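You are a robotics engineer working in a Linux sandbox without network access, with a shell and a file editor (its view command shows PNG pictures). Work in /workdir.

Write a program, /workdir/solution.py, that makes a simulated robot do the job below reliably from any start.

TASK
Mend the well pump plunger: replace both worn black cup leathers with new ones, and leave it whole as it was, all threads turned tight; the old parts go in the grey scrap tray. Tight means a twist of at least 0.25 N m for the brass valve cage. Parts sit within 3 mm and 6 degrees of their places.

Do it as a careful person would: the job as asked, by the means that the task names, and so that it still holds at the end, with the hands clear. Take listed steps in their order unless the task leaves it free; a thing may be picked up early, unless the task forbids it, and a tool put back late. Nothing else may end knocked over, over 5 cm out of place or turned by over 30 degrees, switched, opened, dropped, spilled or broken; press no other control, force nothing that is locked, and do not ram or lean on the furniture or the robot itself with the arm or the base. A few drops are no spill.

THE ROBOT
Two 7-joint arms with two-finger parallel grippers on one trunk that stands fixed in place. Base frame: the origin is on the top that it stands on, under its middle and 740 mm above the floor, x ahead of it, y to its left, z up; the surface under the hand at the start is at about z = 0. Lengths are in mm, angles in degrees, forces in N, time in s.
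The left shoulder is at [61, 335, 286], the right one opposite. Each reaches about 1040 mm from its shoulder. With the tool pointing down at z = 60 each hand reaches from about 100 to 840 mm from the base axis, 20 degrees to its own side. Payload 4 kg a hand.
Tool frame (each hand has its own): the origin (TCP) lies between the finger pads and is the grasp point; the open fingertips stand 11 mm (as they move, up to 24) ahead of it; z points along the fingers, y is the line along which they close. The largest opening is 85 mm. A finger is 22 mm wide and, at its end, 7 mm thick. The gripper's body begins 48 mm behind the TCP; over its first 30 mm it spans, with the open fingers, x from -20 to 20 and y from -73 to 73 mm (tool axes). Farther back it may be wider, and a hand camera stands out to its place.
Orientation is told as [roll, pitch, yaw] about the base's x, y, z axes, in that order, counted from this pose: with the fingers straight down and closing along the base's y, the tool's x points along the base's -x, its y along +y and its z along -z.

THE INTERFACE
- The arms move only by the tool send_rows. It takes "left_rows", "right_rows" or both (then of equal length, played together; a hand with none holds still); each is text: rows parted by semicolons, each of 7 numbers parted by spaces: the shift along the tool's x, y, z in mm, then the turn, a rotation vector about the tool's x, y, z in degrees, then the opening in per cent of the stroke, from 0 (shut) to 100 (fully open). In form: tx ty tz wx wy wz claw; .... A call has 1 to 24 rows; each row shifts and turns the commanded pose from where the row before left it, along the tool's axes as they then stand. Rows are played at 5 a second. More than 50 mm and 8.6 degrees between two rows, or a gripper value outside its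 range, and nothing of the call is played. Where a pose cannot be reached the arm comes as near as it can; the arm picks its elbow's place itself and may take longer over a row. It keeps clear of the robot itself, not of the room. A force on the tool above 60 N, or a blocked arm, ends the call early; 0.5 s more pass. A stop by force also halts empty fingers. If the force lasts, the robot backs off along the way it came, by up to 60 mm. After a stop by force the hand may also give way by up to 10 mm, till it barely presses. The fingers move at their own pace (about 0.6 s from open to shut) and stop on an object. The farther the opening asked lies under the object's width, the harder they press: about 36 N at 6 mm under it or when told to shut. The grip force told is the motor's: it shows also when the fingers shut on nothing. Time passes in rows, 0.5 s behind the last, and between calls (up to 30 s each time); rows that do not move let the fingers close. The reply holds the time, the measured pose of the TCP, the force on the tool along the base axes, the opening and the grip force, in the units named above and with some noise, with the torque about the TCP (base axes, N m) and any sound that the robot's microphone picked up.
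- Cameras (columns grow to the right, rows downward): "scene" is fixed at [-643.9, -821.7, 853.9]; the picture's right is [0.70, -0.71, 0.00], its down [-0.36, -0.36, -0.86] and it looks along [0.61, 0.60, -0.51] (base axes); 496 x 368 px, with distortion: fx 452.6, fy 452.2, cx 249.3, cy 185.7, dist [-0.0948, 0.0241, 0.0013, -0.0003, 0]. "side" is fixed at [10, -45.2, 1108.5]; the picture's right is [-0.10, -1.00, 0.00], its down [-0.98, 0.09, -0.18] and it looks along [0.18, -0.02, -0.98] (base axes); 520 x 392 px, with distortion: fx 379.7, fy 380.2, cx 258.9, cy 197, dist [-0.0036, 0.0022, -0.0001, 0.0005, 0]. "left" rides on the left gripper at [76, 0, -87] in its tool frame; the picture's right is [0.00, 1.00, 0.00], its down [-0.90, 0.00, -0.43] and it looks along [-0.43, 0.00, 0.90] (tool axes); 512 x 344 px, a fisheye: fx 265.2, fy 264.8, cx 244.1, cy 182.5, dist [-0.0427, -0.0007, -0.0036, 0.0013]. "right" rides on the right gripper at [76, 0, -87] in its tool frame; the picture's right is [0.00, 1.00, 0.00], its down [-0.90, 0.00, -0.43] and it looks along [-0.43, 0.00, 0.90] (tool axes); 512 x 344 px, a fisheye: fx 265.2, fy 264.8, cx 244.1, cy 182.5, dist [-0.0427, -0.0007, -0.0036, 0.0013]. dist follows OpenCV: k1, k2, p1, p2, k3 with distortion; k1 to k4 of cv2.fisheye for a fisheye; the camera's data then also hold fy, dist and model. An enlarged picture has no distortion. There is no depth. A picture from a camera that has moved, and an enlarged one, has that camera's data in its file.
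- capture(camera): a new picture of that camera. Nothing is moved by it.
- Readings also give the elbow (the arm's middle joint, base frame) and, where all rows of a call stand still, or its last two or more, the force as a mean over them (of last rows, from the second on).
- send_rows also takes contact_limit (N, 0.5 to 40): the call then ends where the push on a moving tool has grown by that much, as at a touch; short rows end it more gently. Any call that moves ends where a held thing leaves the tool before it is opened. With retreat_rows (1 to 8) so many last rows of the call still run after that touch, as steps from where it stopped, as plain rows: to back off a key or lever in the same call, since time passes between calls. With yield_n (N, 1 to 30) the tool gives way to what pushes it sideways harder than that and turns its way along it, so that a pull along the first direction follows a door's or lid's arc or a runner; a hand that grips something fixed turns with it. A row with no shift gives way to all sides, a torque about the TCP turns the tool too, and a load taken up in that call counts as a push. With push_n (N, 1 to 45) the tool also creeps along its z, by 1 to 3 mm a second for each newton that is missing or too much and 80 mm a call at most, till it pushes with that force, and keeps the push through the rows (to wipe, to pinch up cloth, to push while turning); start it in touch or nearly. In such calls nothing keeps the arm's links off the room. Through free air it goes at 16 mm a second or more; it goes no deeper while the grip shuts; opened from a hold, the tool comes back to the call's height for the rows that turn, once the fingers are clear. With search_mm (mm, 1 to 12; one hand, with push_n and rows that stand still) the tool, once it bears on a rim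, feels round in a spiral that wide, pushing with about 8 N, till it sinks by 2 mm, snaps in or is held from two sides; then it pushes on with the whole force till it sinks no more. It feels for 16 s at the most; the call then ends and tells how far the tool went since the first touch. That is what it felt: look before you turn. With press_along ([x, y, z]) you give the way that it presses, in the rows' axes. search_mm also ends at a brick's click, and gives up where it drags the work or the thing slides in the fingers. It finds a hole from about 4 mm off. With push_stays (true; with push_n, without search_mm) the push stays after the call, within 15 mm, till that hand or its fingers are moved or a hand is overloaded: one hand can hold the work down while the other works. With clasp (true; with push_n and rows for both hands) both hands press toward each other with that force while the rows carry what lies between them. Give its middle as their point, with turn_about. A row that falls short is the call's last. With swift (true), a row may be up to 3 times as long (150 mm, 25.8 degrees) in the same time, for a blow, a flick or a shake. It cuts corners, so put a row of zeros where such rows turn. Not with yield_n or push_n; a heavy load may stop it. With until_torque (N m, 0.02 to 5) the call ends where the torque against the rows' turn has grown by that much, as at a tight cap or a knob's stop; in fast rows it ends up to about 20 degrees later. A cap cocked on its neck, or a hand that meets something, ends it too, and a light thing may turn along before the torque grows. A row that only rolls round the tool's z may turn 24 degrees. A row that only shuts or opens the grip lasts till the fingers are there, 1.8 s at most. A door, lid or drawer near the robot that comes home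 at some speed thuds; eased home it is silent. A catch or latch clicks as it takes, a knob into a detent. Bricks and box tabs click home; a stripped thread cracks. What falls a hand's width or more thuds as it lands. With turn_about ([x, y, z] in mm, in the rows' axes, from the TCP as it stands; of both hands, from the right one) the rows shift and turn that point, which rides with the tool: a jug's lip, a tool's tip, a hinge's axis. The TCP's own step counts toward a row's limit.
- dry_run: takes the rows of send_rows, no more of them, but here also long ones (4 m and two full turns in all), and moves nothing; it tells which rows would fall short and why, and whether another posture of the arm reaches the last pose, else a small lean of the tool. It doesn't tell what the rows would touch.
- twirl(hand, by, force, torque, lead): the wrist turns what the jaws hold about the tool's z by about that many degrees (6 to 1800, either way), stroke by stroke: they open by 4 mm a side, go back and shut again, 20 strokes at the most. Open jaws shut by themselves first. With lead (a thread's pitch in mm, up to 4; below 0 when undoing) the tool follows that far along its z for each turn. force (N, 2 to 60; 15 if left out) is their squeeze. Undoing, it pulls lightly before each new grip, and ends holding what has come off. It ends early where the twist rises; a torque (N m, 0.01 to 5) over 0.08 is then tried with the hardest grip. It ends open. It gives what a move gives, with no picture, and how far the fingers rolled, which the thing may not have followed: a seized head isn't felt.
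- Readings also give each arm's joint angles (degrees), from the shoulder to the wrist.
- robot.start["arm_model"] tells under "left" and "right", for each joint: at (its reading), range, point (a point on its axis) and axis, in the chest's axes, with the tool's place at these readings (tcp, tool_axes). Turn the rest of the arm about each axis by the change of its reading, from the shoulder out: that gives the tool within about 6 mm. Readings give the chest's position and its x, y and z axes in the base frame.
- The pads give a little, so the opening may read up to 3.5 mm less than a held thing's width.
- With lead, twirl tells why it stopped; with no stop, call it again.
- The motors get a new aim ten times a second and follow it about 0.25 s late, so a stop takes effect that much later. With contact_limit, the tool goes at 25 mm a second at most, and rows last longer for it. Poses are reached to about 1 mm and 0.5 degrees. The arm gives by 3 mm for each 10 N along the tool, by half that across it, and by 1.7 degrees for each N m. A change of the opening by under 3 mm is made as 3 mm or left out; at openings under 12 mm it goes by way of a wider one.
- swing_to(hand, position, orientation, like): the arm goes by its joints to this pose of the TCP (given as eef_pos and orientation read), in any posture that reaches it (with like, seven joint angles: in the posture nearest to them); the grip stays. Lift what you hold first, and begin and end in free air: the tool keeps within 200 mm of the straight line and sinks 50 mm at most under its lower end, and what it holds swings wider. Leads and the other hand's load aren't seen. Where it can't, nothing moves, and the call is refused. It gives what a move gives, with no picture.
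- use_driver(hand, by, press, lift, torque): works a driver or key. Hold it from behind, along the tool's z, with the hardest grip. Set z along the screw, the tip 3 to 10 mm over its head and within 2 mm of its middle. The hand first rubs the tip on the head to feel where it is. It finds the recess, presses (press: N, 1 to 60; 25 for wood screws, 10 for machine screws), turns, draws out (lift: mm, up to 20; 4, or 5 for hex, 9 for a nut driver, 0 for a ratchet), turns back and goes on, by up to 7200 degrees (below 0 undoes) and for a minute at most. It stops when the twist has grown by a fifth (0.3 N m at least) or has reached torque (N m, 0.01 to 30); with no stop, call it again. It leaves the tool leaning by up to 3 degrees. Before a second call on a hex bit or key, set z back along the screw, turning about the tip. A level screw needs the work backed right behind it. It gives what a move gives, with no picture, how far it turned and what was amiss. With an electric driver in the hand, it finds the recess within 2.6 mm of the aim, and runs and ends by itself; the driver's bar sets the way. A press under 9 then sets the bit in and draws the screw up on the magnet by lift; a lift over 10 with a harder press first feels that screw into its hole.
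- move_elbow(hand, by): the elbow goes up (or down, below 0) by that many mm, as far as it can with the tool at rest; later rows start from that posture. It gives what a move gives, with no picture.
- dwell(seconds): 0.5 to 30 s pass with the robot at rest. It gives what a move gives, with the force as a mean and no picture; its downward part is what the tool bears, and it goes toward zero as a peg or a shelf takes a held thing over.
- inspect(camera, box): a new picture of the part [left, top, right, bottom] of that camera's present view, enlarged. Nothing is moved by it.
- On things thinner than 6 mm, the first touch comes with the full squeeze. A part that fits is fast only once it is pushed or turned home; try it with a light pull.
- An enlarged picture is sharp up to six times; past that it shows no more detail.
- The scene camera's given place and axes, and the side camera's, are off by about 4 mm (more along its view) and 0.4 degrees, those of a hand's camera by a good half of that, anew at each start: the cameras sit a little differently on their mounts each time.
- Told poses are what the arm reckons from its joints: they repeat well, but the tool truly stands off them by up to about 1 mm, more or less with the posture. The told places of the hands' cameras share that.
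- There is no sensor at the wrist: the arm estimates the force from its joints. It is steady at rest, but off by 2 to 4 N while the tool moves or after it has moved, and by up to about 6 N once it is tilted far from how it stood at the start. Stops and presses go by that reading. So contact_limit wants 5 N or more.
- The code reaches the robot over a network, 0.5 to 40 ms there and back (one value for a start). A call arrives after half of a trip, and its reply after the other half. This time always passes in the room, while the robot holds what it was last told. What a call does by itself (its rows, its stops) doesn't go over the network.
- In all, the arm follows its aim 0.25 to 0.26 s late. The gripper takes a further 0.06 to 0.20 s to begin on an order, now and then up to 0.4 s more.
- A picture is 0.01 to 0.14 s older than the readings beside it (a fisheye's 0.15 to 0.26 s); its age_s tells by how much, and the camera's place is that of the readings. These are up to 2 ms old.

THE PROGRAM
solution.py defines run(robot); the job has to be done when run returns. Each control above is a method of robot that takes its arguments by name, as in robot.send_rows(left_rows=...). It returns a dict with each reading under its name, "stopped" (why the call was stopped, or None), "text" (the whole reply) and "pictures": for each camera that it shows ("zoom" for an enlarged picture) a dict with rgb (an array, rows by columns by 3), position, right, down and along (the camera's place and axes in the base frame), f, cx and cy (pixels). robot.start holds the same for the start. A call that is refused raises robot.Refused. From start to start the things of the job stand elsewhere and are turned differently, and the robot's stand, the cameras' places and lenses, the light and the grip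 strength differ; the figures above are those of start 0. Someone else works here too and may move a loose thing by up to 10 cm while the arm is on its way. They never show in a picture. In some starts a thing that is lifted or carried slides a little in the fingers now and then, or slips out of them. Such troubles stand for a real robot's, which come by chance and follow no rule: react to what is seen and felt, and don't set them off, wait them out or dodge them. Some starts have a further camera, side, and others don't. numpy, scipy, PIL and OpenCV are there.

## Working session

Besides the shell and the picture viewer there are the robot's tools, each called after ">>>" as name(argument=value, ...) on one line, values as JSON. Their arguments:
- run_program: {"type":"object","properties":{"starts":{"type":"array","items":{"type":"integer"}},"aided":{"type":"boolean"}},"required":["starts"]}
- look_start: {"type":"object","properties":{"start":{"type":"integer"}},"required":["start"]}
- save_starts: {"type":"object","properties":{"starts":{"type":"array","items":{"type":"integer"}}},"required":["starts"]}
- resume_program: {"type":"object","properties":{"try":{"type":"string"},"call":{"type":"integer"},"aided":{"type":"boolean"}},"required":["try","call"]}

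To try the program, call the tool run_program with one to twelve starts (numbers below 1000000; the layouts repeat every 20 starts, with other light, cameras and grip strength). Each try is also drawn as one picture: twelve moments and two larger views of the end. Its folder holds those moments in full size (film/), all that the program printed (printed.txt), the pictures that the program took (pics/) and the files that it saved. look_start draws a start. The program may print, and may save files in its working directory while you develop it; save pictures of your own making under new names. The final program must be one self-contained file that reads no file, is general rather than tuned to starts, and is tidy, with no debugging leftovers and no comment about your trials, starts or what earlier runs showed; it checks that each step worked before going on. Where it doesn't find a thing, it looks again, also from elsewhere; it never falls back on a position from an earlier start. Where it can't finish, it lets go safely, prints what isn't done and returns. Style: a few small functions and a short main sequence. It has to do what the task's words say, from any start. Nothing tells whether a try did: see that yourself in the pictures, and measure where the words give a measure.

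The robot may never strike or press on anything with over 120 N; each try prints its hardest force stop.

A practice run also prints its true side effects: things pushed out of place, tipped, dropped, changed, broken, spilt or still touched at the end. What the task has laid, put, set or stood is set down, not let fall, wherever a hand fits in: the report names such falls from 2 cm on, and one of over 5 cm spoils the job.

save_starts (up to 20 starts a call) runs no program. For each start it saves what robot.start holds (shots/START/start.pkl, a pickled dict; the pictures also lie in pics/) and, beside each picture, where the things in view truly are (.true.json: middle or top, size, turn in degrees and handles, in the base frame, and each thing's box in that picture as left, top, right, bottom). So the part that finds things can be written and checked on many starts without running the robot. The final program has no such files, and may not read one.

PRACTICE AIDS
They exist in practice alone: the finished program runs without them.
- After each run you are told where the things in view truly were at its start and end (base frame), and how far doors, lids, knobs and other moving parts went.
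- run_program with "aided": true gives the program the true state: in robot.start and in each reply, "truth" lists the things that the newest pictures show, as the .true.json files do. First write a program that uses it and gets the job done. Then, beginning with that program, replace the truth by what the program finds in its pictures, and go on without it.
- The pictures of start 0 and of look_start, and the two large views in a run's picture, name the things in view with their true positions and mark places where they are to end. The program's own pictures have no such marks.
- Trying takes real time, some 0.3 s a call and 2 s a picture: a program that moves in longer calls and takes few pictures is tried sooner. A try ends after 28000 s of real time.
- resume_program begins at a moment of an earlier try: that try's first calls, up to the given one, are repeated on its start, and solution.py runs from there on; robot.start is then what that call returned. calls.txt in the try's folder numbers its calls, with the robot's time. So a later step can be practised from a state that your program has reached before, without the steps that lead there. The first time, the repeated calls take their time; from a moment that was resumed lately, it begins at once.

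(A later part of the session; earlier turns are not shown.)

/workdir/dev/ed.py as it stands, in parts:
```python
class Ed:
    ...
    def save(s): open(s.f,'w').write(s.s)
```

>>> run_program(starts=[90,91,92,93,94,95,96,97,98,99,107,109])

```text
start 90: the program ran to its end; ended at 677 s after 496 calls; force stops 0; side effects: none; picture: runs/052_start90/film.png
truly, at the start (base frame, mm): new tan cup leather middle [122.0, -14.0, 9.0], turned -125.0 degrees; bronze spacer middle [210.0, -50.0, 64.0], turned -90.0 degrees; new tan cup leather middle [174.0, 129.0, 9.0], turned 166.0 degrees; brass valve cage middle [210.0, -50.0, 109.0], turned -90.0 degrees; worn black cup leather middle [210.0, -50.0, 57.0], turned -90.0 degrees; worn black cup leather middle [210.0, -50.0, 84.0], turned -90.0 degrees; well scrap top [220.0, -300.0, 4.0], turned -90.0 degrees; pump plunger leaflet middle [540.0, 54.0, 133.0], turned -70.0 degrees; grey scrap tray middle [220.0, -300.0, 17.0], turned -90.0 degrees
truly, at the end (base frame, mm): new tan cup leather middle [210.0, -51.0, 56.0], turned 145.0 degrees; bronze spacer middle [210.0, -49.0, 64.0], turned -90.0 degrees; new tan cup leather middle [210.0, -50.0, 84.0], turned 150.0 degrees; brass valve cage middle [210.0, -50.0, 109.0], turned 180.0 degrees; worn black cup leather middle [223.0, -335.0, 13.0], turned 103.0 degrees; worn black cup leather middle [222.0, -264.0, 13.0], turned -105.0 degrees; well scrap top [220.0, -300.0, 4.0], turned -90.0 degrees

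start 91: the program ran to its end; ended at 616 s after 438 calls; force stops 0; side effects: none; picture: runs/052_start91/film.png
truly, at the start (base frame, mm): new tan cup leather middle [282.0, 240.0, 9.0], turned 104.0 degrees; bronze spacer middle [310.0, 100.0, 64.0], turned -90.0 degrees; new tan cup leather middle [391.0, 365.0, 9.0], turned -123.0 degrees; brass valve cage middle [310.0, 100.0, 109.0], turned -90.0 degrees; worn black cup leather middle [310.0, 100.0, 57.0], turned -90.0 degrees; worn black cup leather middle [310.0, 100.0, 84.0], turned -90.0 degrees; well scrap top [320.0, -150.0, 4.0], turned -90.0 degrees; grey scrap tray middle [320.0, -150.0, 17.0], turned -90.0 degrees; pump plunger leaflet middle [624.0, 183.0, 133.0], turned -77.0 degrees; pump cylinder middle [710.0, 550.0, 135.0], turned -90.0 degrees
truly, at the end (base frame, mm): new tan cup leather middle [310.0, 100.0, 84.0], turned 104.0 degrees; bronze spacer middle [310.0, 100.0, 64.0], turned -91.0 degrees; new tan cup leather middle [310.0, 100.0, 56.0], turned -79.0 degrees; brass valve cage middle [310.0, 100.0, 109.0], turned 125.0 degrees; worn black cup leather middle [318.0, -194.0, 13.0], turned 166.0 degrees; worn black cup leather middle [326.0, -108.0, 13.0], turned -120.0 degrees; well scrap top [320.0, -150.0, 4.0], turned -90.0 degrees

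start 92: the program ran to its end; ended at 657 s after 458 calls; force stops 0; side effects: none; picture: runs/052_start92/film.png
truly, at the start (base frame, mm): new tan cup leather middle [371.0, 379.0, 9.0], turned 47.0 degrees; bronze spacer middle [310.0, 0.0, 64.0], turned -90.0 degrees; new tan cup leather middle [213.0, -25.0, 9.0], turned 31.0 degrees; brass valve cage middle [310.0, 0.0, 109.0], turned -90.0 degrees; worn black cup leather middle [310.0, 0.0, 57.0], turned -90.0 degrees; worn black cup leather middle [310.0, 0.0, 84.0], turned -90.0 degrees; well scrap top [320.0, -250.0, 4.0], turned -90.0 degrees; grey scrap tray middle [320.0, -250.0, 17.0], turned -90.0 degrees; pump plunger leaflet middle [666.0, -93.0, 133.0], turned -98.0 degrees
truly, at the end (base frame, mm): new tan cup leather middle [310.0, 1.0, 84.0], turned -20.0 degrees; bronze spacer middle [310.0, 0.0, 64.0], turned -91.0 degrees; new tan cup leather middle [310.0, 0.0, 56.0], turned 15.0 degrees; brass valve cage middle [310.0, 0.0, 109.0], turned 167.0 degrees; worn black cup leather middle [319.0, -289.0, 13.0], turned -47.0 degrees; worn black cup leather middle [319.0, -218.0, 13.0], turned -120.0 degrees; well scrap top [320.0, -250.0, 4.0], turned -90.0 degrees

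start 93: the program ran to its end; ended at 732 s after 564 calls; force stops 0; side effects: none; picture: runs/052_start93/film.png
truly, at the start (base frame, mm): new tan cup leather middle [310.0, 138.0, 9.0], turned -146.0 degrees; bronze spacer middle [260.0, 0.0, 64.0], turned -90.0 degrees; new tan cup leather middle [169.0, 246.0, 9.0], turned 72.0 degrees; brass valve cage middle [260.0, 0.0, 109.0], turned -90.0 degrees; worn black cup leather middle [260.0, 0.0, 57.0], turned -90.0 degrees; worn black cup leather middle [260.0, 0.0, 84.0], turned -90.0 degrees; well scrap top [270.0, -250.0, 4.0], turned -90.0 degrees; pump plunger leaflet middle [515.0, -118.0, 133.0], turned -85.0 degrees; grey scrap tray middle [270.0, -250.0, 17.0], turned -90.0 degrees
truly, at the end (base frame, mm): new tan cup leather middle [259.0, 0.0, 56.0], turned 123.0 degrees; bronze spacer middle [260.0, 0.0, 64.0], turned -91.0 degrees; new tan cup leather middle [259.0, 0.0, 84.0], turned 57.0 degrees; brass valve cage middle [260.0, 0.0, 109.0], turned 152.0 degrees; worn black cup leather middle [269.0, -288.0, 13.0], turned -46.0 degrees; worn black cup leather middle [272.0, -214.0, 13.0], turned -105.0 degrees; well scrap top [270.0, -250.0, 4.0], turned -90.0 degrees

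start 94: the program ran to its end; ended at 697 s after 487 calls; force stops 0; side effects: none; picture: runs/052_start94/film.png
truly, at the start (base frame, mm): new tan cup leather middle [249.0, 300.0, 9.0], turned -97.0 degrees; bronze spacer middle [160.0, 50.0, 64.0], turned -90.0 degrees; new tan cup leather middle [198.0, 181.0, 9.0], turned -91.0 degrees; brass valve cage middle [160.0, 50.0, 109.0], turned -90.0 degrees; worn black cup leather middle [160.0, 50.0, 57.0], turned -90.0 degrees; worn black cup leather middle [160.0, 50.0, 84.0], turned -90.0 degrees; well scrap top [170.0, -200.0, 4.0], turned -90.0 degrees; pump cylinder middle [560.0, 500.0, 135.0], turned -90.0 degrees; pump plunger leaflet middle [483.0, 122.0, 133.0], turned -97.0 degrees; grey scrap tray middle [170.0, -200.0, 17.0], turned -90.0 degrees
truly, at the end (base frame, mm): new tan cup leather middle [161.0, 50.0, 84.0], turned -114.0 degrees; bronze spacer middle [160.0, 51.0, 64.0], turned -90.0 degrees; new tan cup leather middle [160.0, 51.0, 56.0], turned -46.0 degrees; brass valve cage middle [160.0, 50.0, 109.0], turned -164.0 degrees; worn black cup leather middle [172.0, -234.0, 13.0], turned 0.0 degrees; worn black cup leather middle [173.0, -163.0, 13.0], turned -104.0 degrees; well scrap top [170.0, -200.0, 4.0], turned -90.0 degrees

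start 95: the program ran to its end; ended at 721 s after 537 calls; force stops 0; side effects: none; picture: runs/052_start95/film.png
truly, at the start (base frame, mm): new tan cup leather middle [183.0, 257.0, 9.0], turned -108.0 degrees; bronze spacer middle [160.0, 50.0, 64.0], turned -90.0 degrees; new tan cup leather middle [8.0, 109.0, 9.0], turned 62.0 degrees; brass valve cage middle [160.0, 50.0, 109.0], turned -90.0 degrees; worn black cup leather middle [160.0, 50.0, 57.0], turned -90.0 degrees; worn black cup leather middle [160.0, 50.0, 84.0], turned -90.0 degrees; well scrap top [170.0, -200.0, 4.0], turned -90.0 degrees; pump plunger leaflet middle [480.0, 82.0, 133.0], turned -75.0 degrees; pump cylinder middle [560.0, 500.0, 135.0], turned -90.0 degrees; grey scrap tray middle [170.0, -200.0, 17.0], turned -90.0 degrees
truly, at the end (base frame, mm): new tan cup leather middle [160.0, 51.0, 84.0], turned -94.0 degrees; bronze spacer middle [160.0, 50.0, 64.0], turned -95.0 degrees; new tan cup leather middle [160.0, 50.0, 56.0], turned -44.0 degrees; brass valve cage middle [160.0, 50.0, 109.0], turned -43.0 degrees; worn black cup leather middle [170.0, -237.0, 13.0], turned -15.0 degrees; worn black cup leather middle [172.0, -166.0, 13.0], turned -105.0 degrees; well scrap top [170.0, -200.0, 4.0], turned -90.0 degrees

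start 96: the program ran to its end; ended at 689 s after 519 calls; force stops 0; side effects: none; picture: runs/052_start96/film.png
truly, at the start (base frame, mm): new tan cup leather middle [276.0, 34.0, 9.0], turned -126.0 degrees; bronze spacer middle [310.0, -100.0, 64.0], turned -90.0 degrees; new tan cup leather middle [312.0, 127.0, 9.0], turned -40.0 degrees; brass valve cage middle [310.0, -100.0, 109.0], turned -90.0 degrees; worn black cup leather middle [310.0, -100.0, 57.0], turned -90.0 degrees; worn black cup leather middle [310.0, -100.0, 84.0], turned -90.0 degrees; well scrap top [320.0, -350.0, 4.0], turned -90.0 degrees; pump plunger leaflet middle [571.0, -14.0, 133.0], turned -86.0 degrees; grey scrap tray middle [320.0, -350.0, 17.0], turned -90.0 degrees
truly, at the end (base frame, mm): new tan cup leather middle [311.0, -100.0, 84.0], turned -141.0 degrees; bronze spacer middle [311.0, -100.0, 64.0], turned -90.0 degrees; new tan cup leather middle [309.0, -100.0, 56.0], turned -130.0 degrees; brass valve cage middle [310.0, -100.0, 109.0], turned 106.0 degrees; worn black cup leather middle [322.0, -383.0, 13.0], turned -46.0 degrees; worn black cup leather middle [320.0, -312.0, 13.0], turned -119.0 degrees; well scrap top [320.0, -350.0, 4.0], turned -90.0 degrees

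start 97: the program ran to its end; ended at 733 s after 519 calls; force stops 0; side effects: none; picture: runs/052_start97/film.png
truly, at the start (base frame, mm): new tan cup leather middle [419.0, 353.0, 9.0], turned -180.0 degrees; bronze spacer middle [310.0, 50.0, 64.0], turned -90.0 degrees; new tan cup leather middle [263.0, 223.0, 9.0], turned -56.0 degrees; brass valve cage middle [310.0, 50.0, 109.0], turned -90.0 degrees; worn black cup leather middle [310.0, 50.0, 57.0], turned -90.0 degrees; worn black cup leather middle [310.0, 50.0, 84.0], turned -90.0 degrees; well scrap top [320.0, -200.0, 4.0], turned -90.0 degrees; pump plunger leaflet middle [628.0, 96.0, 133.0], turned -96.0 degrees; grey scrap tray middle [320.0, -200.0, 17.0], turned -90.0 degrees
truly, at the end (base frame, mm): new tan cup leather middle [311.0, 50.0, 84.0], turned 136.0 degrees; bronze spacer middle [311.0, 50.0, 64.0], turned -78.0 degrees; new tan cup leather middle [310.0, 50.0, 56.0], turned 3.0 degrees; brass valve cage middle [310.0, 50.0, 109.0], turned 105.0 degrees; worn black cup leather middle [321.0, -240.0, 13.0], turned 166.0 degrees; worn black cup leather middle [322.0, -163.0, 13.0], turned -120.0 degrees; well scrap top [320.0, -200.0, 4.0], turned -90.0 degrees

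start 98: the program ran to its end; ended at 661 s after 480 calls; force stops 0; side effects: none; picture: runs/052_start98/film.png
truly, at the start (base frame, mm): new tan cup leather middle [135.0, 160.0, 9.0], turned -172.0 degrees; bronze spacer middle [160.0, 50.0, 64.0], turned -90.0 degrees; new tan cup leather middle [180.0, 275.0, 9.0], turned -43.0 degrees; brass valve cage middle [160.0, 50.0, 109.0], turned -90.0 degrees; worn black cup leather middle [160.0, 50.0, 57.0], turned -90.0 degrees; worn black cup leather middle [160.0, 50.0, 84.0], turned -90.0 degrees; well scrap top [170.0, -200.0, 4.0], turned -90.0 degrees; pump plunger leaflet middle [530.0, 7.0, 133.0], turned -81.0 degrees; pump cylinder middle [560.0, 500.0, 135.0], turned -90.0 degrees; grey scrap tray middle [170.0, -200.0, 17.0], turned -90.0 degrees
truly, at the end (base frame, mm): new tan cup leather middle [159.0, 50.0, 56.0], turned -97.0 degrees; bronze spacer middle [160.0, 51.0, 64.0], turned -93.0 degrees; new tan cup leather middle [160.0, 49.0, 84.0], turned -27.0 degrees; brass valve cage middle [160.0, 50.0, 109.0], turned -148.0 degrees; worn black cup leather middle [172.0, -240.0, 13.0], turned -155.0 degrees; worn black cup leather middle [171.0, -166.0, 13.0], turned -111.0 degrees; well scrap top [170.0, -200.0, 4.0], turned -90.0 degrees

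start 99: the program ran to its end; ended at 630 s after 444 calls; force stops 0; side effects: none; picture: runs/052_start99/film.png
truly, at the start (base frame, mm): new tan cup leather middle [201.0, -34.0, 9.0], turned 7.0 degrees; bronze spacer middle [310.0, 0.0, 64.0], turned -90.0 degrees; new tan cup leather middle [222.0, 210.0, 9.0], turned -10.0 degrees; brass valve cage middle [310.0, 0.0, 109.0], turned -90.0 degrees; worn black cup leather middle [310.0, 0.0, 57.0], turned -90.0 degrees; worn black cup leather middle [310.0, 0.0, 84.0], turned -90.0 degrees; well scrap top [320.0, -250.0, 4.0], turned -90.0 degrees; pump plunger leaflet middle [633.0, 68.0, 133.0], turned -75.0 degrees; grey scrap tray middle [320.0, -250.0, 17.0], turned -90.0 degrees
truly, at the end (base frame, mm): new tan cup leather middle [310.0, 0.0, 56.0], turned -22.0 degrees; bronze spacer middle [310.0, 0.0, 64.0], turned -90.0 degrees; new tan cup leather middle [309.0, 0.0, 84.0], turned -40.0 degrees; brass valve cage middle [310.0, 0.0, 109.0], turned 107.0 degrees; worn black cup leather middle [326.0, -277.0, 13.0], turned -46.0 degrees; worn black cup leather middle [319.0, -218.0, 13.0], turned -120.0 degrees; well scrap top [320.0, -250.0, 4.0], turned -90.0 degrees

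start 107: the program ran to its end; ended at 661 s after 495 calls; force stops 0; side effects: none; picture: runs/052_start107/film.png
truly, at the start (base frame, mm): new tan cup leather middle [299.0, 141.0, 9.0], turned 88.0 degrees; bronze spacer middle [210.0, 50.0, 64.0], turned -90.0 degrees; new tan cup leather middle [67.0, 218.0, 9.0], turned 104.0 degrees; brass valve cage middle [210.0, 50.0, 109.0], turned -90.0 degrees; worn black cup leather middle [210.0, 50.0, 57.0], turned -90.0 degrees; worn black cup leather middle [210.0, 50.0, 84.0], turned -90.0 degrees; well scrap top [220.0, -200.0, 4.0], turned -90.0 degrees; pump plunger leaflet middle [570.0, -48.0, 133.0], turned -94.0 degrees; pump cylinder middle [610.0, 500.0, 135.0], turned -90.0 degrees; grey scrap tray middle [220.0, -200.0, 17.0], turned -90.0 degrees
truly, at the end (base frame, mm): new tan cup leather middle [210.0, 49.0, 56.0], turned 88.0 degrees; bronze spacer middle [210.0, 50.0, 64.0], turned -90.0 degrees; new tan cup leather middle [209.0, 50.0, 84.0], turned 83.0 degrees; brass valve cage middle [210.0, 50.0, 109.0], turned -177.0 degrees; worn black cup leather middle [221.0, -238.0, 13.0], turned -45.0 degrees; worn black cup leather middle [223.0, -165.0, 13.0], turned -105.0 degrees; well scrap top [220.0, -200.0, 4.0], turned -90.0 degrees

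start 109: the program ran to its end; ended at 628 s after 443 calls; force stops 0; side effects: none; picture: runs/052_start109/film.png
truly, at the start (base frame, mm): new tan cup leather middle [101.0, 115.0, 9.0], turned 85.0 degrees; bronze spacer middle [210.0, 50.0, 64.0], turned -90.0 degrees; new tan cup leather middle [181.0, 324.0, 9.0], turned 49.0 degrees; brass valve cage middle [210.0, 50.0, 109.0], turned -90.0 degrees; worn black cup leather middle [210.0, 50.0, 57.0], turned -90.0 degrees; worn black cup leather middle [210.0, 50.0, 84.0], turned -90.0 degrees; well scrap top [220.0, -200.0, 4.0], turned -90.0 degrees; pump cylinder middle [610.0, 500.0, 135.0], turned -90.0 degrees; pump plunger leaflet middle [577.0, 167.0, 133.0], turned -85.0 degrees; grey scrap tray middle [220.0, -200.0, 17.0], turned -90.0 degrees
truly, at the end (base frame, mm): new tan cup leather middle [211.0, 50.0, 56.0], turned 129.0 degrees; bronze spacer middle [210.0, 50.0, 64.0], turned -148.0 degrees; new tan cup leather middle [211.0, 50.0, 84.0], turned -176.0 degrees; brass valve cage middle [210.0, 50.0, 109.0], turned -178.0 degrees; worn black cup leather middle [221.0, -240.0, 13.0], turned -47.0 degrees; worn black cup leather middle [221.0, -164.0, 13.0], turned -105.0 degrees; well scrap top [220.0, -200.0, 4.0], turned -90.0 degrees
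```

```bash
cd /workdir; cmp solution.py dev/main_052.py && cmp solution.py runs/052_start90/solution.py && echo same; for d in runs/052_*; do echo $d $(wc -c < $d/printed.txt) "calls $(wc -l < $d/calls.txt)" "wide views after survey:" $(ls $d/pics | grep -E '_(left|right).png' | awk -F_ '$1>70{print $0}' | tr '\n' ' '); done
```

```text
same
runs/052_start107 0 calls 495 wide views after survey: 190_left.png 243_left.png 322_left.png
runs/052_start109 0 calls 443 wide views after survey: 190_left.png 243_left.png
runs/052_start90 0 calls 496 wide views after survey: 189_left.png 242_left.png 268_left.png
runs/052_start91 0 calls 438 wide views after survey: 189_left.png 240_left.png
runs/052_start92 0 calls 458 wide views after survey: 190_left.png 242_left.png
runs/052_start93 0 calls 564 wide views after survey: 187_left.png 240_left.png
runs/052_start94 0 calls 487 wide views after survey: 190_left.png 242_left.png
runs/052_start95 0 calls 537 wide views after survey: 199_left.png 251_left.png 356_right.png 392_right.png
runs/052_start96 0 calls 519 wide views after survey: 194_right.png 198_right.png 253_right.png
runs/052_start97 0 calls 519 wide views after survey: 186_left.png 238_left.png 354_right.png 386_left.png
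runs/052_start98 0 calls 480 wide views after survey: 190_left.png 243_left.png 260_left.png 369_left.png
runs/052_start99 0 calls 444 wide views after survey: 190_left.png 243_left.png
```

View /workdir/runs/052_start93/film.png

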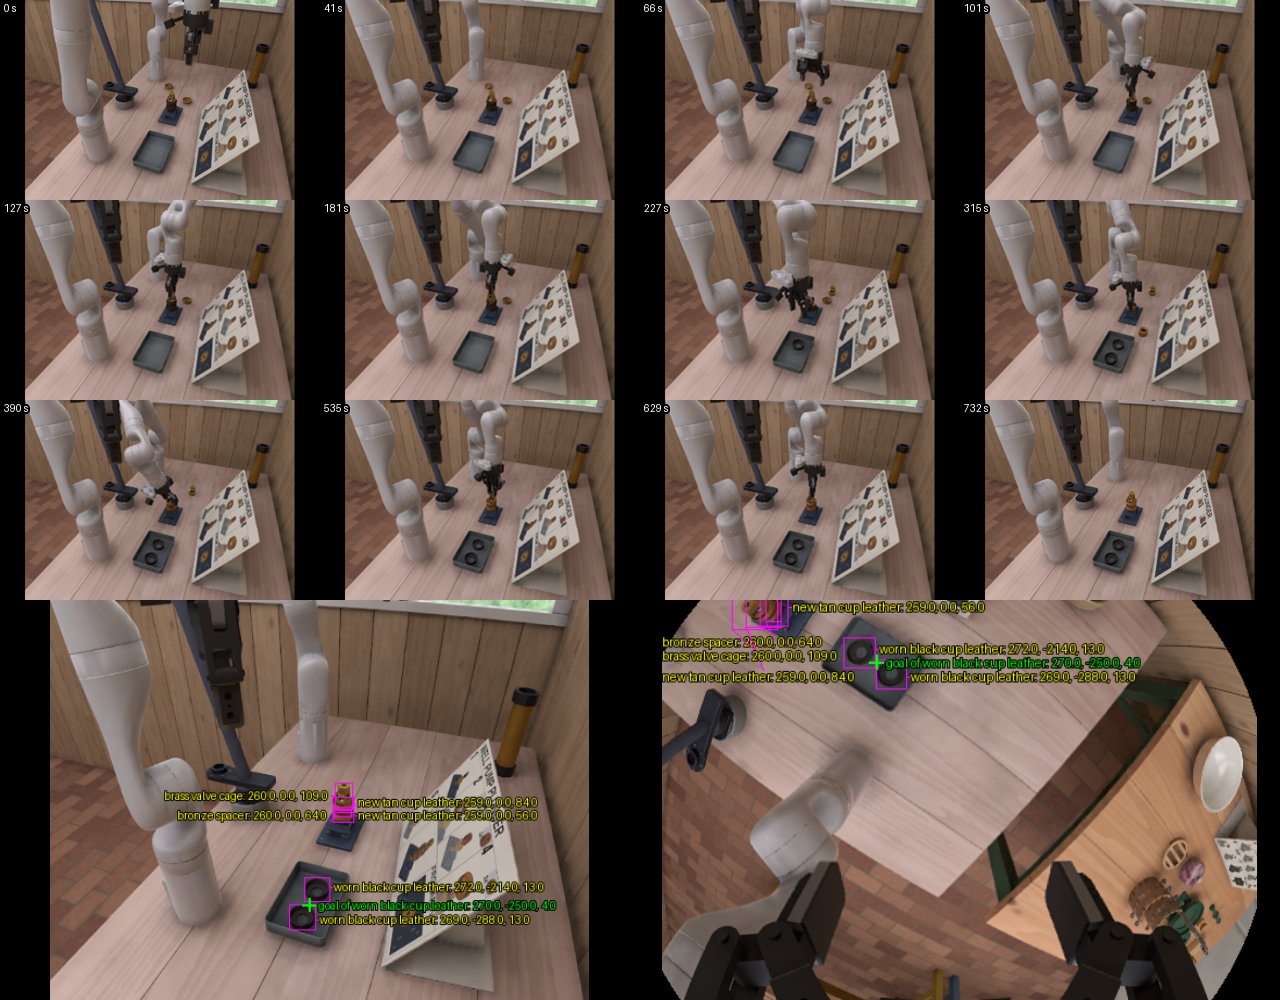

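```bash
cd /workdir; python3 - <<'E'
import glob,os
from PIL import Image,ImageDraw
ev=[(107,322),(90,268),(95,356),(95,392),(96,198),(97,354),(97,386),(98,260),(98,369)]
S=250; W=Image.new('RGB',(S*3+372+S,S*len(ev)))
for r,(s,n) in enumerate(ev):
    fs=sorted(glob.glob(f'runs/052_start{s}/pics/*.png')); i=[k for k,f in enumerate(fs) if int(os.path.basename(f)[:3])==n][0]; x=0
    for f in fs[i-2:i+3]:
        im=Image.open(f).convert('RGB'); w=372 if f==fs[i] else S; im=im.resize((w,S)); ImageDraw.Draw(im).text((4,4),f'{s} {os.path.basename(f)[:-4]}',fill=(255,255,0)); W.paste(im,(x,r*S)); x+=w
W.save('/tmp/ev.png')
E
```

```text
(no output)
```

View /tmp/ev.png

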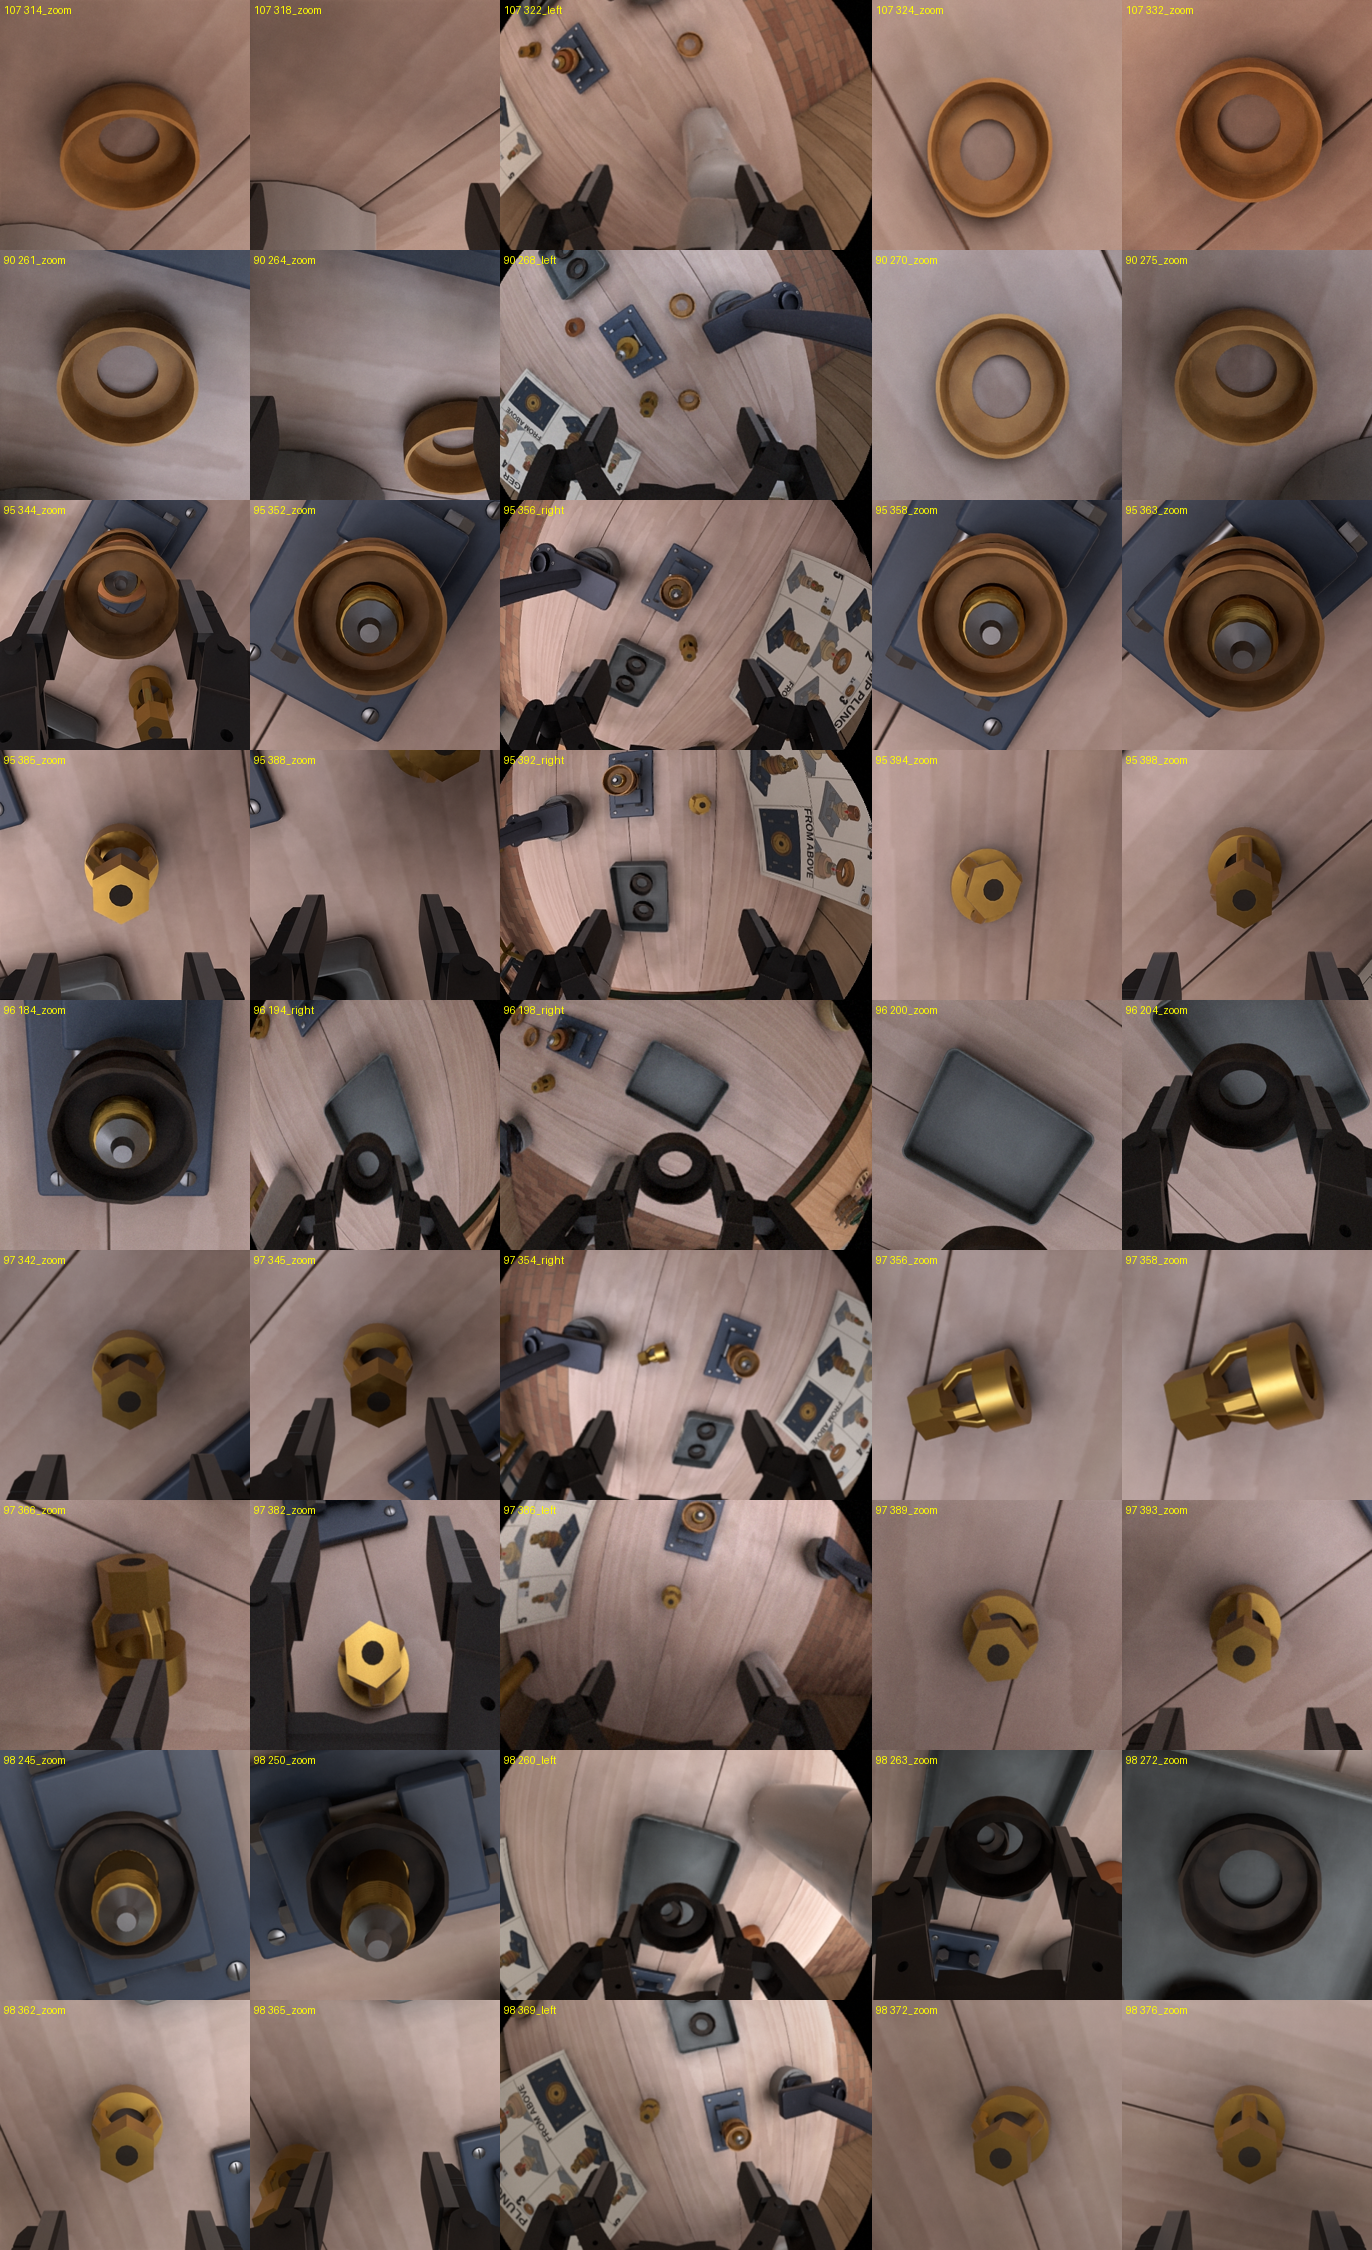

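>>> run_program(starts=[100,101,102,103,104,105,106,108,127,129])

```text
start 100: the program ran to its end; ended at 618 s after 443 calls; force stops 0; side effects: none; picture: runs/053_start100/film.png
truly, at the start (base frame, mm): new tan cup leather middle [100.0, 64.0, 9.0], turned -162.0 degrees; bronze spacer middle [210.0, -50.0, 64.0], turned -90.0 degrees; new tan cup leather middle [396.0, 136.0, 9.0], turned 112.0 degrees; brass valve cage middle [210.0, -50.0, 109.0], turned -90.0 degrees; worn black cup leather middle [210.0, -50.0, 57.0], turned -90.0 degrees; worn black cup leather middle [210.0, -50.0, 84.0], turned -90.0 degrees; well scrap top [220.0, -300.0, 4.0], turned -90.0 degrees; pump plunger leaflet middle [561.0, 25.0, 133.0], turned -95.0 degrees; grey scrap tray middle [220.0, -300.0, 17.0], turned -90.0 degrees
truly, at the end (base frame, mm): new tan cup leather middle [210.0, -49.0, 84.0], turned -147.0 degrees; bronze spacer middle [210.0, -50.0, 64.0], turned -74.0 degrees; new tan cup leather middle [210.0, -50.0, 56.0], turned 113.0 degrees; brass valve cage middle [210.0, -50.0, 109.0], turned 121.0 degrees; worn black cup leather middle [223.0, -335.0, 13.0], turned 104.0 degrees; worn black cup leather middle [221.0, -264.0, 13.0], turned -103.0 degrees; well scrap top [220.0, -300.0, 4.0], turned -90.0 degrees

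start 101: the program ran to its end; ended at 612 s after 440 calls; force stops 0; side effects: none; picture: runs/053_start101/film.png
truly, at the start (base frame, mm): new tan cup leather middle [303.0, 208.0, 9.0], turned 93.0 degrees; bronze spacer middle [210.0, 50.0, 64.0], turned -90.0 degrees; new tan cup leather middle [382.0, 303.0, 9.0], turned -177.0 degrees; brass valve cage middle [210.0, 50.0, 109.0], turned -90.0 degrees; worn black cup leather middle [210.0, 50.0, 57.0], turned -90.0 degrees; worn black cup leather middle [210.0, 50.0, 84.0], turned -90.0 degrees; well scrap top [220.0, -200.0, 4.0], turned -90.0 degrees; pump plunger leaflet middle [554.0, 176.0, 133.0], turned -93.0 degrees; pump cylinder middle [610.0, 500.0, 135.0], turned -90.0 degrees
truly, at the end (base frame, mm): new tan cup leather middle [210.0, 50.0, 56.0], turned 78.0 degrees; bronze spacer middle [209.0, 50.0, 64.0], turned -94.0 degrees; new tan cup leather middle [211.0, 50.0, 84.0], turned 121.0 degrees; brass valve cage middle [210.0, 50.0, 109.0], turned -178.0 degrees; worn black cup leather middle [221.0, -237.0, 13.0], turned -46.0 degrees; worn black cup leather middle [222.0, -165.0, 13.0], turned -105.0 degrees; well scrap top [220.0, -200.0, 4.0], turned -90.0 degrees

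start 102: the program ran to its end; ended at 680 s after 508 calls; force stops 0; side effects: none; picture: runs/053_start102/film.png
truly, at the start (base frame, mm): new tan cup leather middle [273.0, 188.0, 9.0], turned 3.0 degrees; bronze spacer middle [260.0, 50.0, 64.0], turned -90.0 degrees; new tan cup leather middle [110.0, 65.0, 9.0], turned 27.0 degrees; brass valve cage middle [260.0, 50.0, 109.0], turned -90.0 degrees; worn black cup leather middle [260.0, 50.0, 57.0], turned -90.0 degrees; worn black cup leather middle [260.0, 50.0, 84.0], turned -90.0 degrees; well scrap top [270.0, -200.0, 4.0], turned -90.0 degrees; pump plunger leaflet middle [543.0, 146.0, 133.0], turned -105.0 degrees; grey scrap tray middle [270.0, -200.0, 17.0], turned -90.0 degrees
truly, at the end (base frame, mm): new tan cup leather middle [259.0, 50.0, 84.0], turned -13.0 degrees; bronze spacer middle [260.0, 50.0, 64.0], turned -18.0 degrees; new tan cup leather middle [259.0, 50.0, 56.0], turned -167.0 degrees; brass valve cage middle [260.0, 50.0, 109.0], turned 167.0 degrees; worn black cup leather middle [269.0, -244.0, 13.0], turned -46.0 degrees; worn black cup leather middle [274.0, -158.0, 13.0], turned -120.0 degrees; well scrap top [270.0, -200.0, 4.0], turned -90.0 degrees

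start 103: the program ran to its end; ended at 629 s after 466 calls; force stops 0; side effects: none; picture: runs/053_start103/film.png
truly, at the start (base frame, mm): new tan cup leather middle [190.0, 284.0, 9.0], turned 123.0 degrees; bronze spacer middle [210.0, 0.0, 64.0], turned -90.0 degrees; new tan cup leather middle [142.0, 103.0, 9.0], turned -23.0 degrees; brass valve cage middle [210.0, 0.0, 109.0], turned -90.0 degrees; worn black cup leather middle [210.0, 0.0, 57.0], turned -90.0 degrees; worn black cup leather middle [210.0, 0.0, 84.0], turned -90.0 degrees; well scrap top [220.0, -250.0, 4.0], turned -90.0 degrees; pump plunger leaflet middle [497.0, 118.0, 133.0], turned -90.0 degrees; pump cylinder middle [610.0, 450.0, 135.0], turned -90.0 degrees; grey scrap tray middle [220.0, -250.0, 17.0], turned -90.0 degrees
truly, at the end (base frame, mm): new tan cup leather middle [210.0, 0.0, 84.0], turned -132.0 degrees; bronze spacer middle [211.0, 0.0, 64.0], turned -152.0 degrees; new tan cup leather middle [210.0, 0.0, 56.0], turned 37.0 degrees; brass valve cage middle [210.0, 0.0, 109.0], turned -177.0 degrees; worn black cup leather middle [221.0, -288.0, 13.0], turned -46.0 degrees; worn black cup leather middle [221.0, -216.0, 13.0], turned -112.0 degrees; well scrap top [220.0, -250.0, 4.0], turned -90.0 degrees

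start 104: the program ran to its end; ended at 701 s after 493 calls; force stops 0; side effects: none; picture: runs/053_start104/film.png
truly, at the start (base frame, mm): new tan cup leather middle [284.0, 335.0, 9.0], turned 140.0 degrees; bronze spacer middle [210.0, 0.0, 64.0], turned -90.0 degrees; new tan cup leather middle [162.0, 219.0, 9.0], turned 127.0 degrees; brass valve cage middle [210.0, 0.0, 109.0], turned -90.0 degrees; worn black cup leather middle [210.0, 0.0, 57.0], turned -90.0 degrees; worn black cup leather middle [210.0, 0.0, 84.0], turned -90.0 degrees; well scrap top [220.0, -250.0, 4.0], turned -90.0 degrees; pump plunger leaflet middle [472.0, -95.0, 133.0], turned -91.0 degrees; pump cylinder middle [610.0, 450.0, 135.0], turned -90.0 degrees; grey scrap tray middle [220.0, -250.0, 17.0], turned -90.0 degrees
truly, at the end (base frame, mm): new tan cup leather middle [209.0, 0.0, 84.0], turned 154.0 degrees; bronze spacer middle [210.0, 0.0, 64.0], turned -154.0 degrees; new tan cup leather middle [210.0, 0.0, 56.0], turned -158.0 degrees; brass valve cage middle [210.0, 0.0, 109.0], turned -146.0 degrees; worn black cup leather middle [218.0, -288.0, 13.0], turned -47.0 degrees; worn black cup leather middle [221.0, -214.0, 13.0], turned -104.0 degrees; well scrap top [220.0, -250.0, 4.0], turned -90.0 degrees

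start 105: the program ran to its end; ended at 674 s after 507 calls; force stops 0; side effects: none; picture: runs/053_start105/film.png
truly, at the start (base frame, mm): new tan cup leather middle [279.0, 109.0, 9.0], turned 3.0 degrees; bronze spacer middle [310.0, -50.0, 64.0], turned -90.0 degrees; new tan cup leather middle [140.0, 178.0, 9.0], turned 27.0 degrees; brass valve cage middle [310.0, -50.0, 109.0], turned -90.0 degrees; worn black cup leather middle [310.0, -50.0, 57.0], turned -90.0 degrees; worn black cup leather middle [310.0, -50.0, 84.0], turned -90.0 degrees; well scrap top [320.0, -300.0, 4.0], turned -90.0 degrees; pump plunger leaflet middle [571.0, -161.0, 133.0], turned -83.0 degrees; grey scrap tray middle [320.0, -300.0, 17.0], turned -90.0 degrees
truly, at the end (base frame, mm): new tan cup leather middle [310.0, -50.0, 56.0], turned -85.0 degrees; bronze spacer middle [310.0, -49.0, 64.0], turned -74.0 degrees; new tan cup leather middle [310.0, -50.0, 84.0], turned -62.0 degrees; brass valve cage middle [310.0, -50.0, 109.0], turned 106.0 degrees; worn black cup leather middle [321.0, -333.0, 13.0], turned -46.0 degrees; worn black cup leather middle [326.0, -257.0, 13.0], turned -120.0 degrees; well scrap top [320.0, -300.0, 4.0], turned -90.0 degrees

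start 106: the program ran to its end; ended at 735 s after 556 calls; force stops 0; side effects: none; picture: runs/053_start106/film.png
truly, at the start (base frame, mm): new tan cup leather middle [236.0, 105.0, 9.0], turned 5.0 degrees; bronze spacer middle [210.0, -50.0, 64.0], turned -90.0 degrees; new tan cup leather middle [118.0, 66.0, 9.0], turned -47.0 degrees; brass valve cage middle [210.0, -50.0, 109.0], turned -90.0 degrees; worn black cup leather middle [210.0, -50.0, 57.0], turned -90.0 degrees; worn black cup leather middle [210.0, -50.0, 84.0], turned -90.0 degrees; well scrap top [220.0, -300.0, 4.0], turned -90.0 degrees; pump plunger leaflet middle [526.0, -34.0, 133.0], turned -90.0 degrees; grey scrap tray middle [220.0, -300.0, 17.0], turned -90.0 degrees
truly, at the end (base frame, mm): new tan cup leather middle [211.0, -50.0, 56.0], turned -70.0 degrees; bronze spacer middle [210.0, -50.0, 64.0], turned -91.0 degrees; new tan cup leather middle [210.0, -50.0, 84.0], turned -167.0 degrees; brass valve cage middle [210.0, -50.0, 109.0], turned -26.0 degrees; worn black cup leather middle [224.0, -333.0, 13.0], turned 103.0 degrees; worn black cup leather middle [222.0, -264.0, 13.0], turned -105.0 degrees; well scrap top [220.0, -300.0, 4.0], turned -90.0 degrees

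start 108: the program ran to its end; ended at 744 s after 572 calls; force stops 0; side effects: none; picture: runs/053_start108/film.png
truly, at the start (base frame, mm): new tan cup leather middle [439.0, 181.0, 9.0], turned 87.0 degrees; bronze spacer middle [260.0, 50.0, 64.0], turned -90.0 degrees; new tan cup leather middle [278.0, 303.0, 9.0], turned -69.0 degrees; brass valve cage middle [260.0, 50.0, 109.0], turned -90.0 degrees; worn black cup leather middle [260.0, 50.0, 57.0], turned -90.0 degrees; worn black cup leather middle [260.0, 50.0, 84.0], turned -90.0 degrees; well scrap top [270.0, -200.0, 4.0], turned -90.0 degrees; pump plunger leaflet middle [544.0, -82.0, 133.0], turned -90.0 degrees; pump cylinder middle [660.0, 500.0, 135.0], turned -90.0 degrees; grey scrap tray middle [270.0, -200.0, 17.0], turned -90.0 degrees
truly, at the end (base frame, mm): new tan cup leather middle [260.0, 51.0, 56.0], turned 87.0 degrees; bronze spacer middle [260.0, 51.0, 64.0], turned -165.0 degrees; new tan cup leather middle [260.0, 49.0, 84.0], turned -70.0 degrees; brass valve cage middle [260.0, 50.0, 109.0], turned 1.0 degrees; worn black cup leather middle [271.0, -239.0, 13.0], turned -46.0 degrees; worn black cup leather middle [273.0, -160.0, 13.0], turned -120.0 degrees; well scrap top [270.0, -200.0, 4.0], turned -90.0 degrees

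start 127: the program ran to its end; ended at 639 s after 487 calls; force stops 0; side effects: none; picture: runs/053_start127/film.png
truly, at the start (base frame, mm): new tan cup leather middle [299.0, 141.0, 9.0], turned 88.0 degrees; bronze spacer middle [210.0, 50.0, 64.0], turned -90.0 degrees; new tan cup leather middle [67.0, 218.0, 9.0], turned 104.0 degrees; brass valve cage middle [210.0, 50.0, 109.0], turned -90.0 degrees; worn black cup leather middle [210.0, 50.0, 57.0], turned -90.0 degrees; worn black cup leather middle [210.0, 50.0, 84.0], turned -90.0 degrees; well scrap top [220.0, -200.0, 4.0], turned -90.0 degrees; pump cylinder middle [610.0, 500.0, 135.0], turned -90.0 degrees; pump plunger leaflet middle [570.0, -48.0, 133.0], turned -94.0 degrees
truly, at the end (base frame, mm): new tan cup leather middle [210.0, 50.0, 56.0], turned 88.0 degrees; bronze spacer middle [210.0, 50.0, 64.0], turned -90.0 degrees; new tan cup leather middle [209.0, 50.0, 84.0], turned 44.0 degrees; brass valve cage middle [210.0, 50.0, 109.0], turned 151.0 degrees; worn black cup leather middle [219.0, -239.0, 13.0], turned -46.0 degrees; worn black cup leather middle [222.0, -165.0, 13.0], turned -104.0 degrees; well scrap top [220.0, -200.0, 4.0], turned -90.0 degrees

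start 129: the program ran to its end; ended at 618 s after 441 calls; force stops 0; side effects: none; picture: runs/053_start129/film.png
truly, at the start (base frame, mm): new tan cup leather middle [101.0, 115.0, 9.0], turned 85.0 degrees; bronze spacer middle [210.0, 50.0, 64.0], turned -90.0 degrees; new tan cup leather middle [181.0, 324.0, 9.0], turned 49.0 degrees; brass valve cage middle [210.0, 50.0, 109.0], turned -90.0 degrees; worn black cup leather middle [210.0, 50.0, 57.0], turned -90.0 degrees; worn black cup leather middle [210.0, 50.0, 84.0], turned -90.0 degrees; well scrap top [220.0, -200.0, 4.0], turned -90.0 degrees; pump cylinder middle [610.0, 500.0, 135.0], turned -90.0 degrees; pump plunger leaflet middle [577.0, 167.0, 133.0], turned -85.0 degrees; grey scrap tray middle [220.0, -200.0, 17.0], turned -90.0 degrees
truly, at the end (base frame, mm): new tan cup leather middle [210.0, 51.0, 56.0], turned 129.0 degrees; bronze spacer middle [210.0, 51.0, 64.0], turned -148.0 degrees; new tan cup leather middle [211.0, 50.0, 84.0], turned -166.0 degrees; brass valve cage middle [210.0, 50.0, 109.0], turned -178.0 degrees; worn black cup leather middle [219.0, -243.0, 13.0], turned -46.0 degrees; worn black cup leather middle [222.0, -164.0, 13.0], turned -113.0 degrees; well scrap top [220.0, -200.0, 4.0], turned -90.0 degrees
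```

```bash
cd /workdir; cmp solution.py dev/main_052.py && echo same; wc -l solution.py; ls -d runs/053* ; for d in runs/053_*; do echo "== $d: $(wc -l < $d/calls.txt) calls"; cat $d/printed.txt | head -8; ls $d/pics | grep -E '_(left|right)\.png' | tr '\n' ' '; echo; done
```

```text
same
889 solution.py
runs/053_start100
runs/053_start101
runs/053_start102
runs/053_start103
runs/053_start104
runs/053_start105
runs/053_start106
runs/053_start108
runs/053_start127
runs/053_start129
== runs/053_start100: 443 calls
000_left.png 000_right.png 001_right.png 002_left.png 010_right.png 016_right.png 038_left.png 043_left.png 188_left.png 242_left.png 
== runs/053_start101: 440 calls
000_left.png 000_right.png 001_right.png 002_left.png 012_right.png 017_right.png 039_left.png 044_left.png 190_left.png 242_left.png 
== runs/053_start102: 508 calls
000_left.png 000_right.png 001_right.png 002_left.png 010_right.png 015_right.png 037_left.png 042_left.png 187_left.png 239_left.png 
== runs/053_start103: 466 calls
000_left.png 000_right.png 001_right.png 002_left.png 013_right.png 018_right.png 040_left.png 045_left.png 191_left.png 243_left.png 
== runs/053_start104: 493 calls
000_left.png 000_right.png 001_right.png 002_left.png 012_right.png 017_right.png 039_left.png 044_left.png 189_left.png 241_left.png 354_right.png 388_left.png 
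== runs/053_start105: 507 calls
000_left.png 000_right.png 001_right.png 002_left.png 013_right.png 018_right.png 039_left.png 044_left.png 189_left.png 245_right.png 
== runs/053_start106: 556 calls
000_left.png 000_right.png 001_right.png 002_left.png 011_right.png 017_right.png 039_left.png 044_left.png 200_left.png 253_left.png 356_left.png 601_left.png 
== runs/053_start108: 572 calls
000_left.png 000_right.png 001_right.png 002_left.png 011_right.png 017_right.png 039_left.png 044_left.png 200_left.png 252_left.png 
== runs/053_start127: 487 calls
000_left.png 000_right.png 001_right.png 002_left.png 012_right.png 017_right.png 039_left.png 044_left.png 189_left.png 242_left.png 
== runs/053_start129: 441 calls
000_left.png 000_right.png 001_right.png 002_left.png 012_right.png 017_right.png 039_left.png 044_left.png 189_left.png 242_left.png 
```

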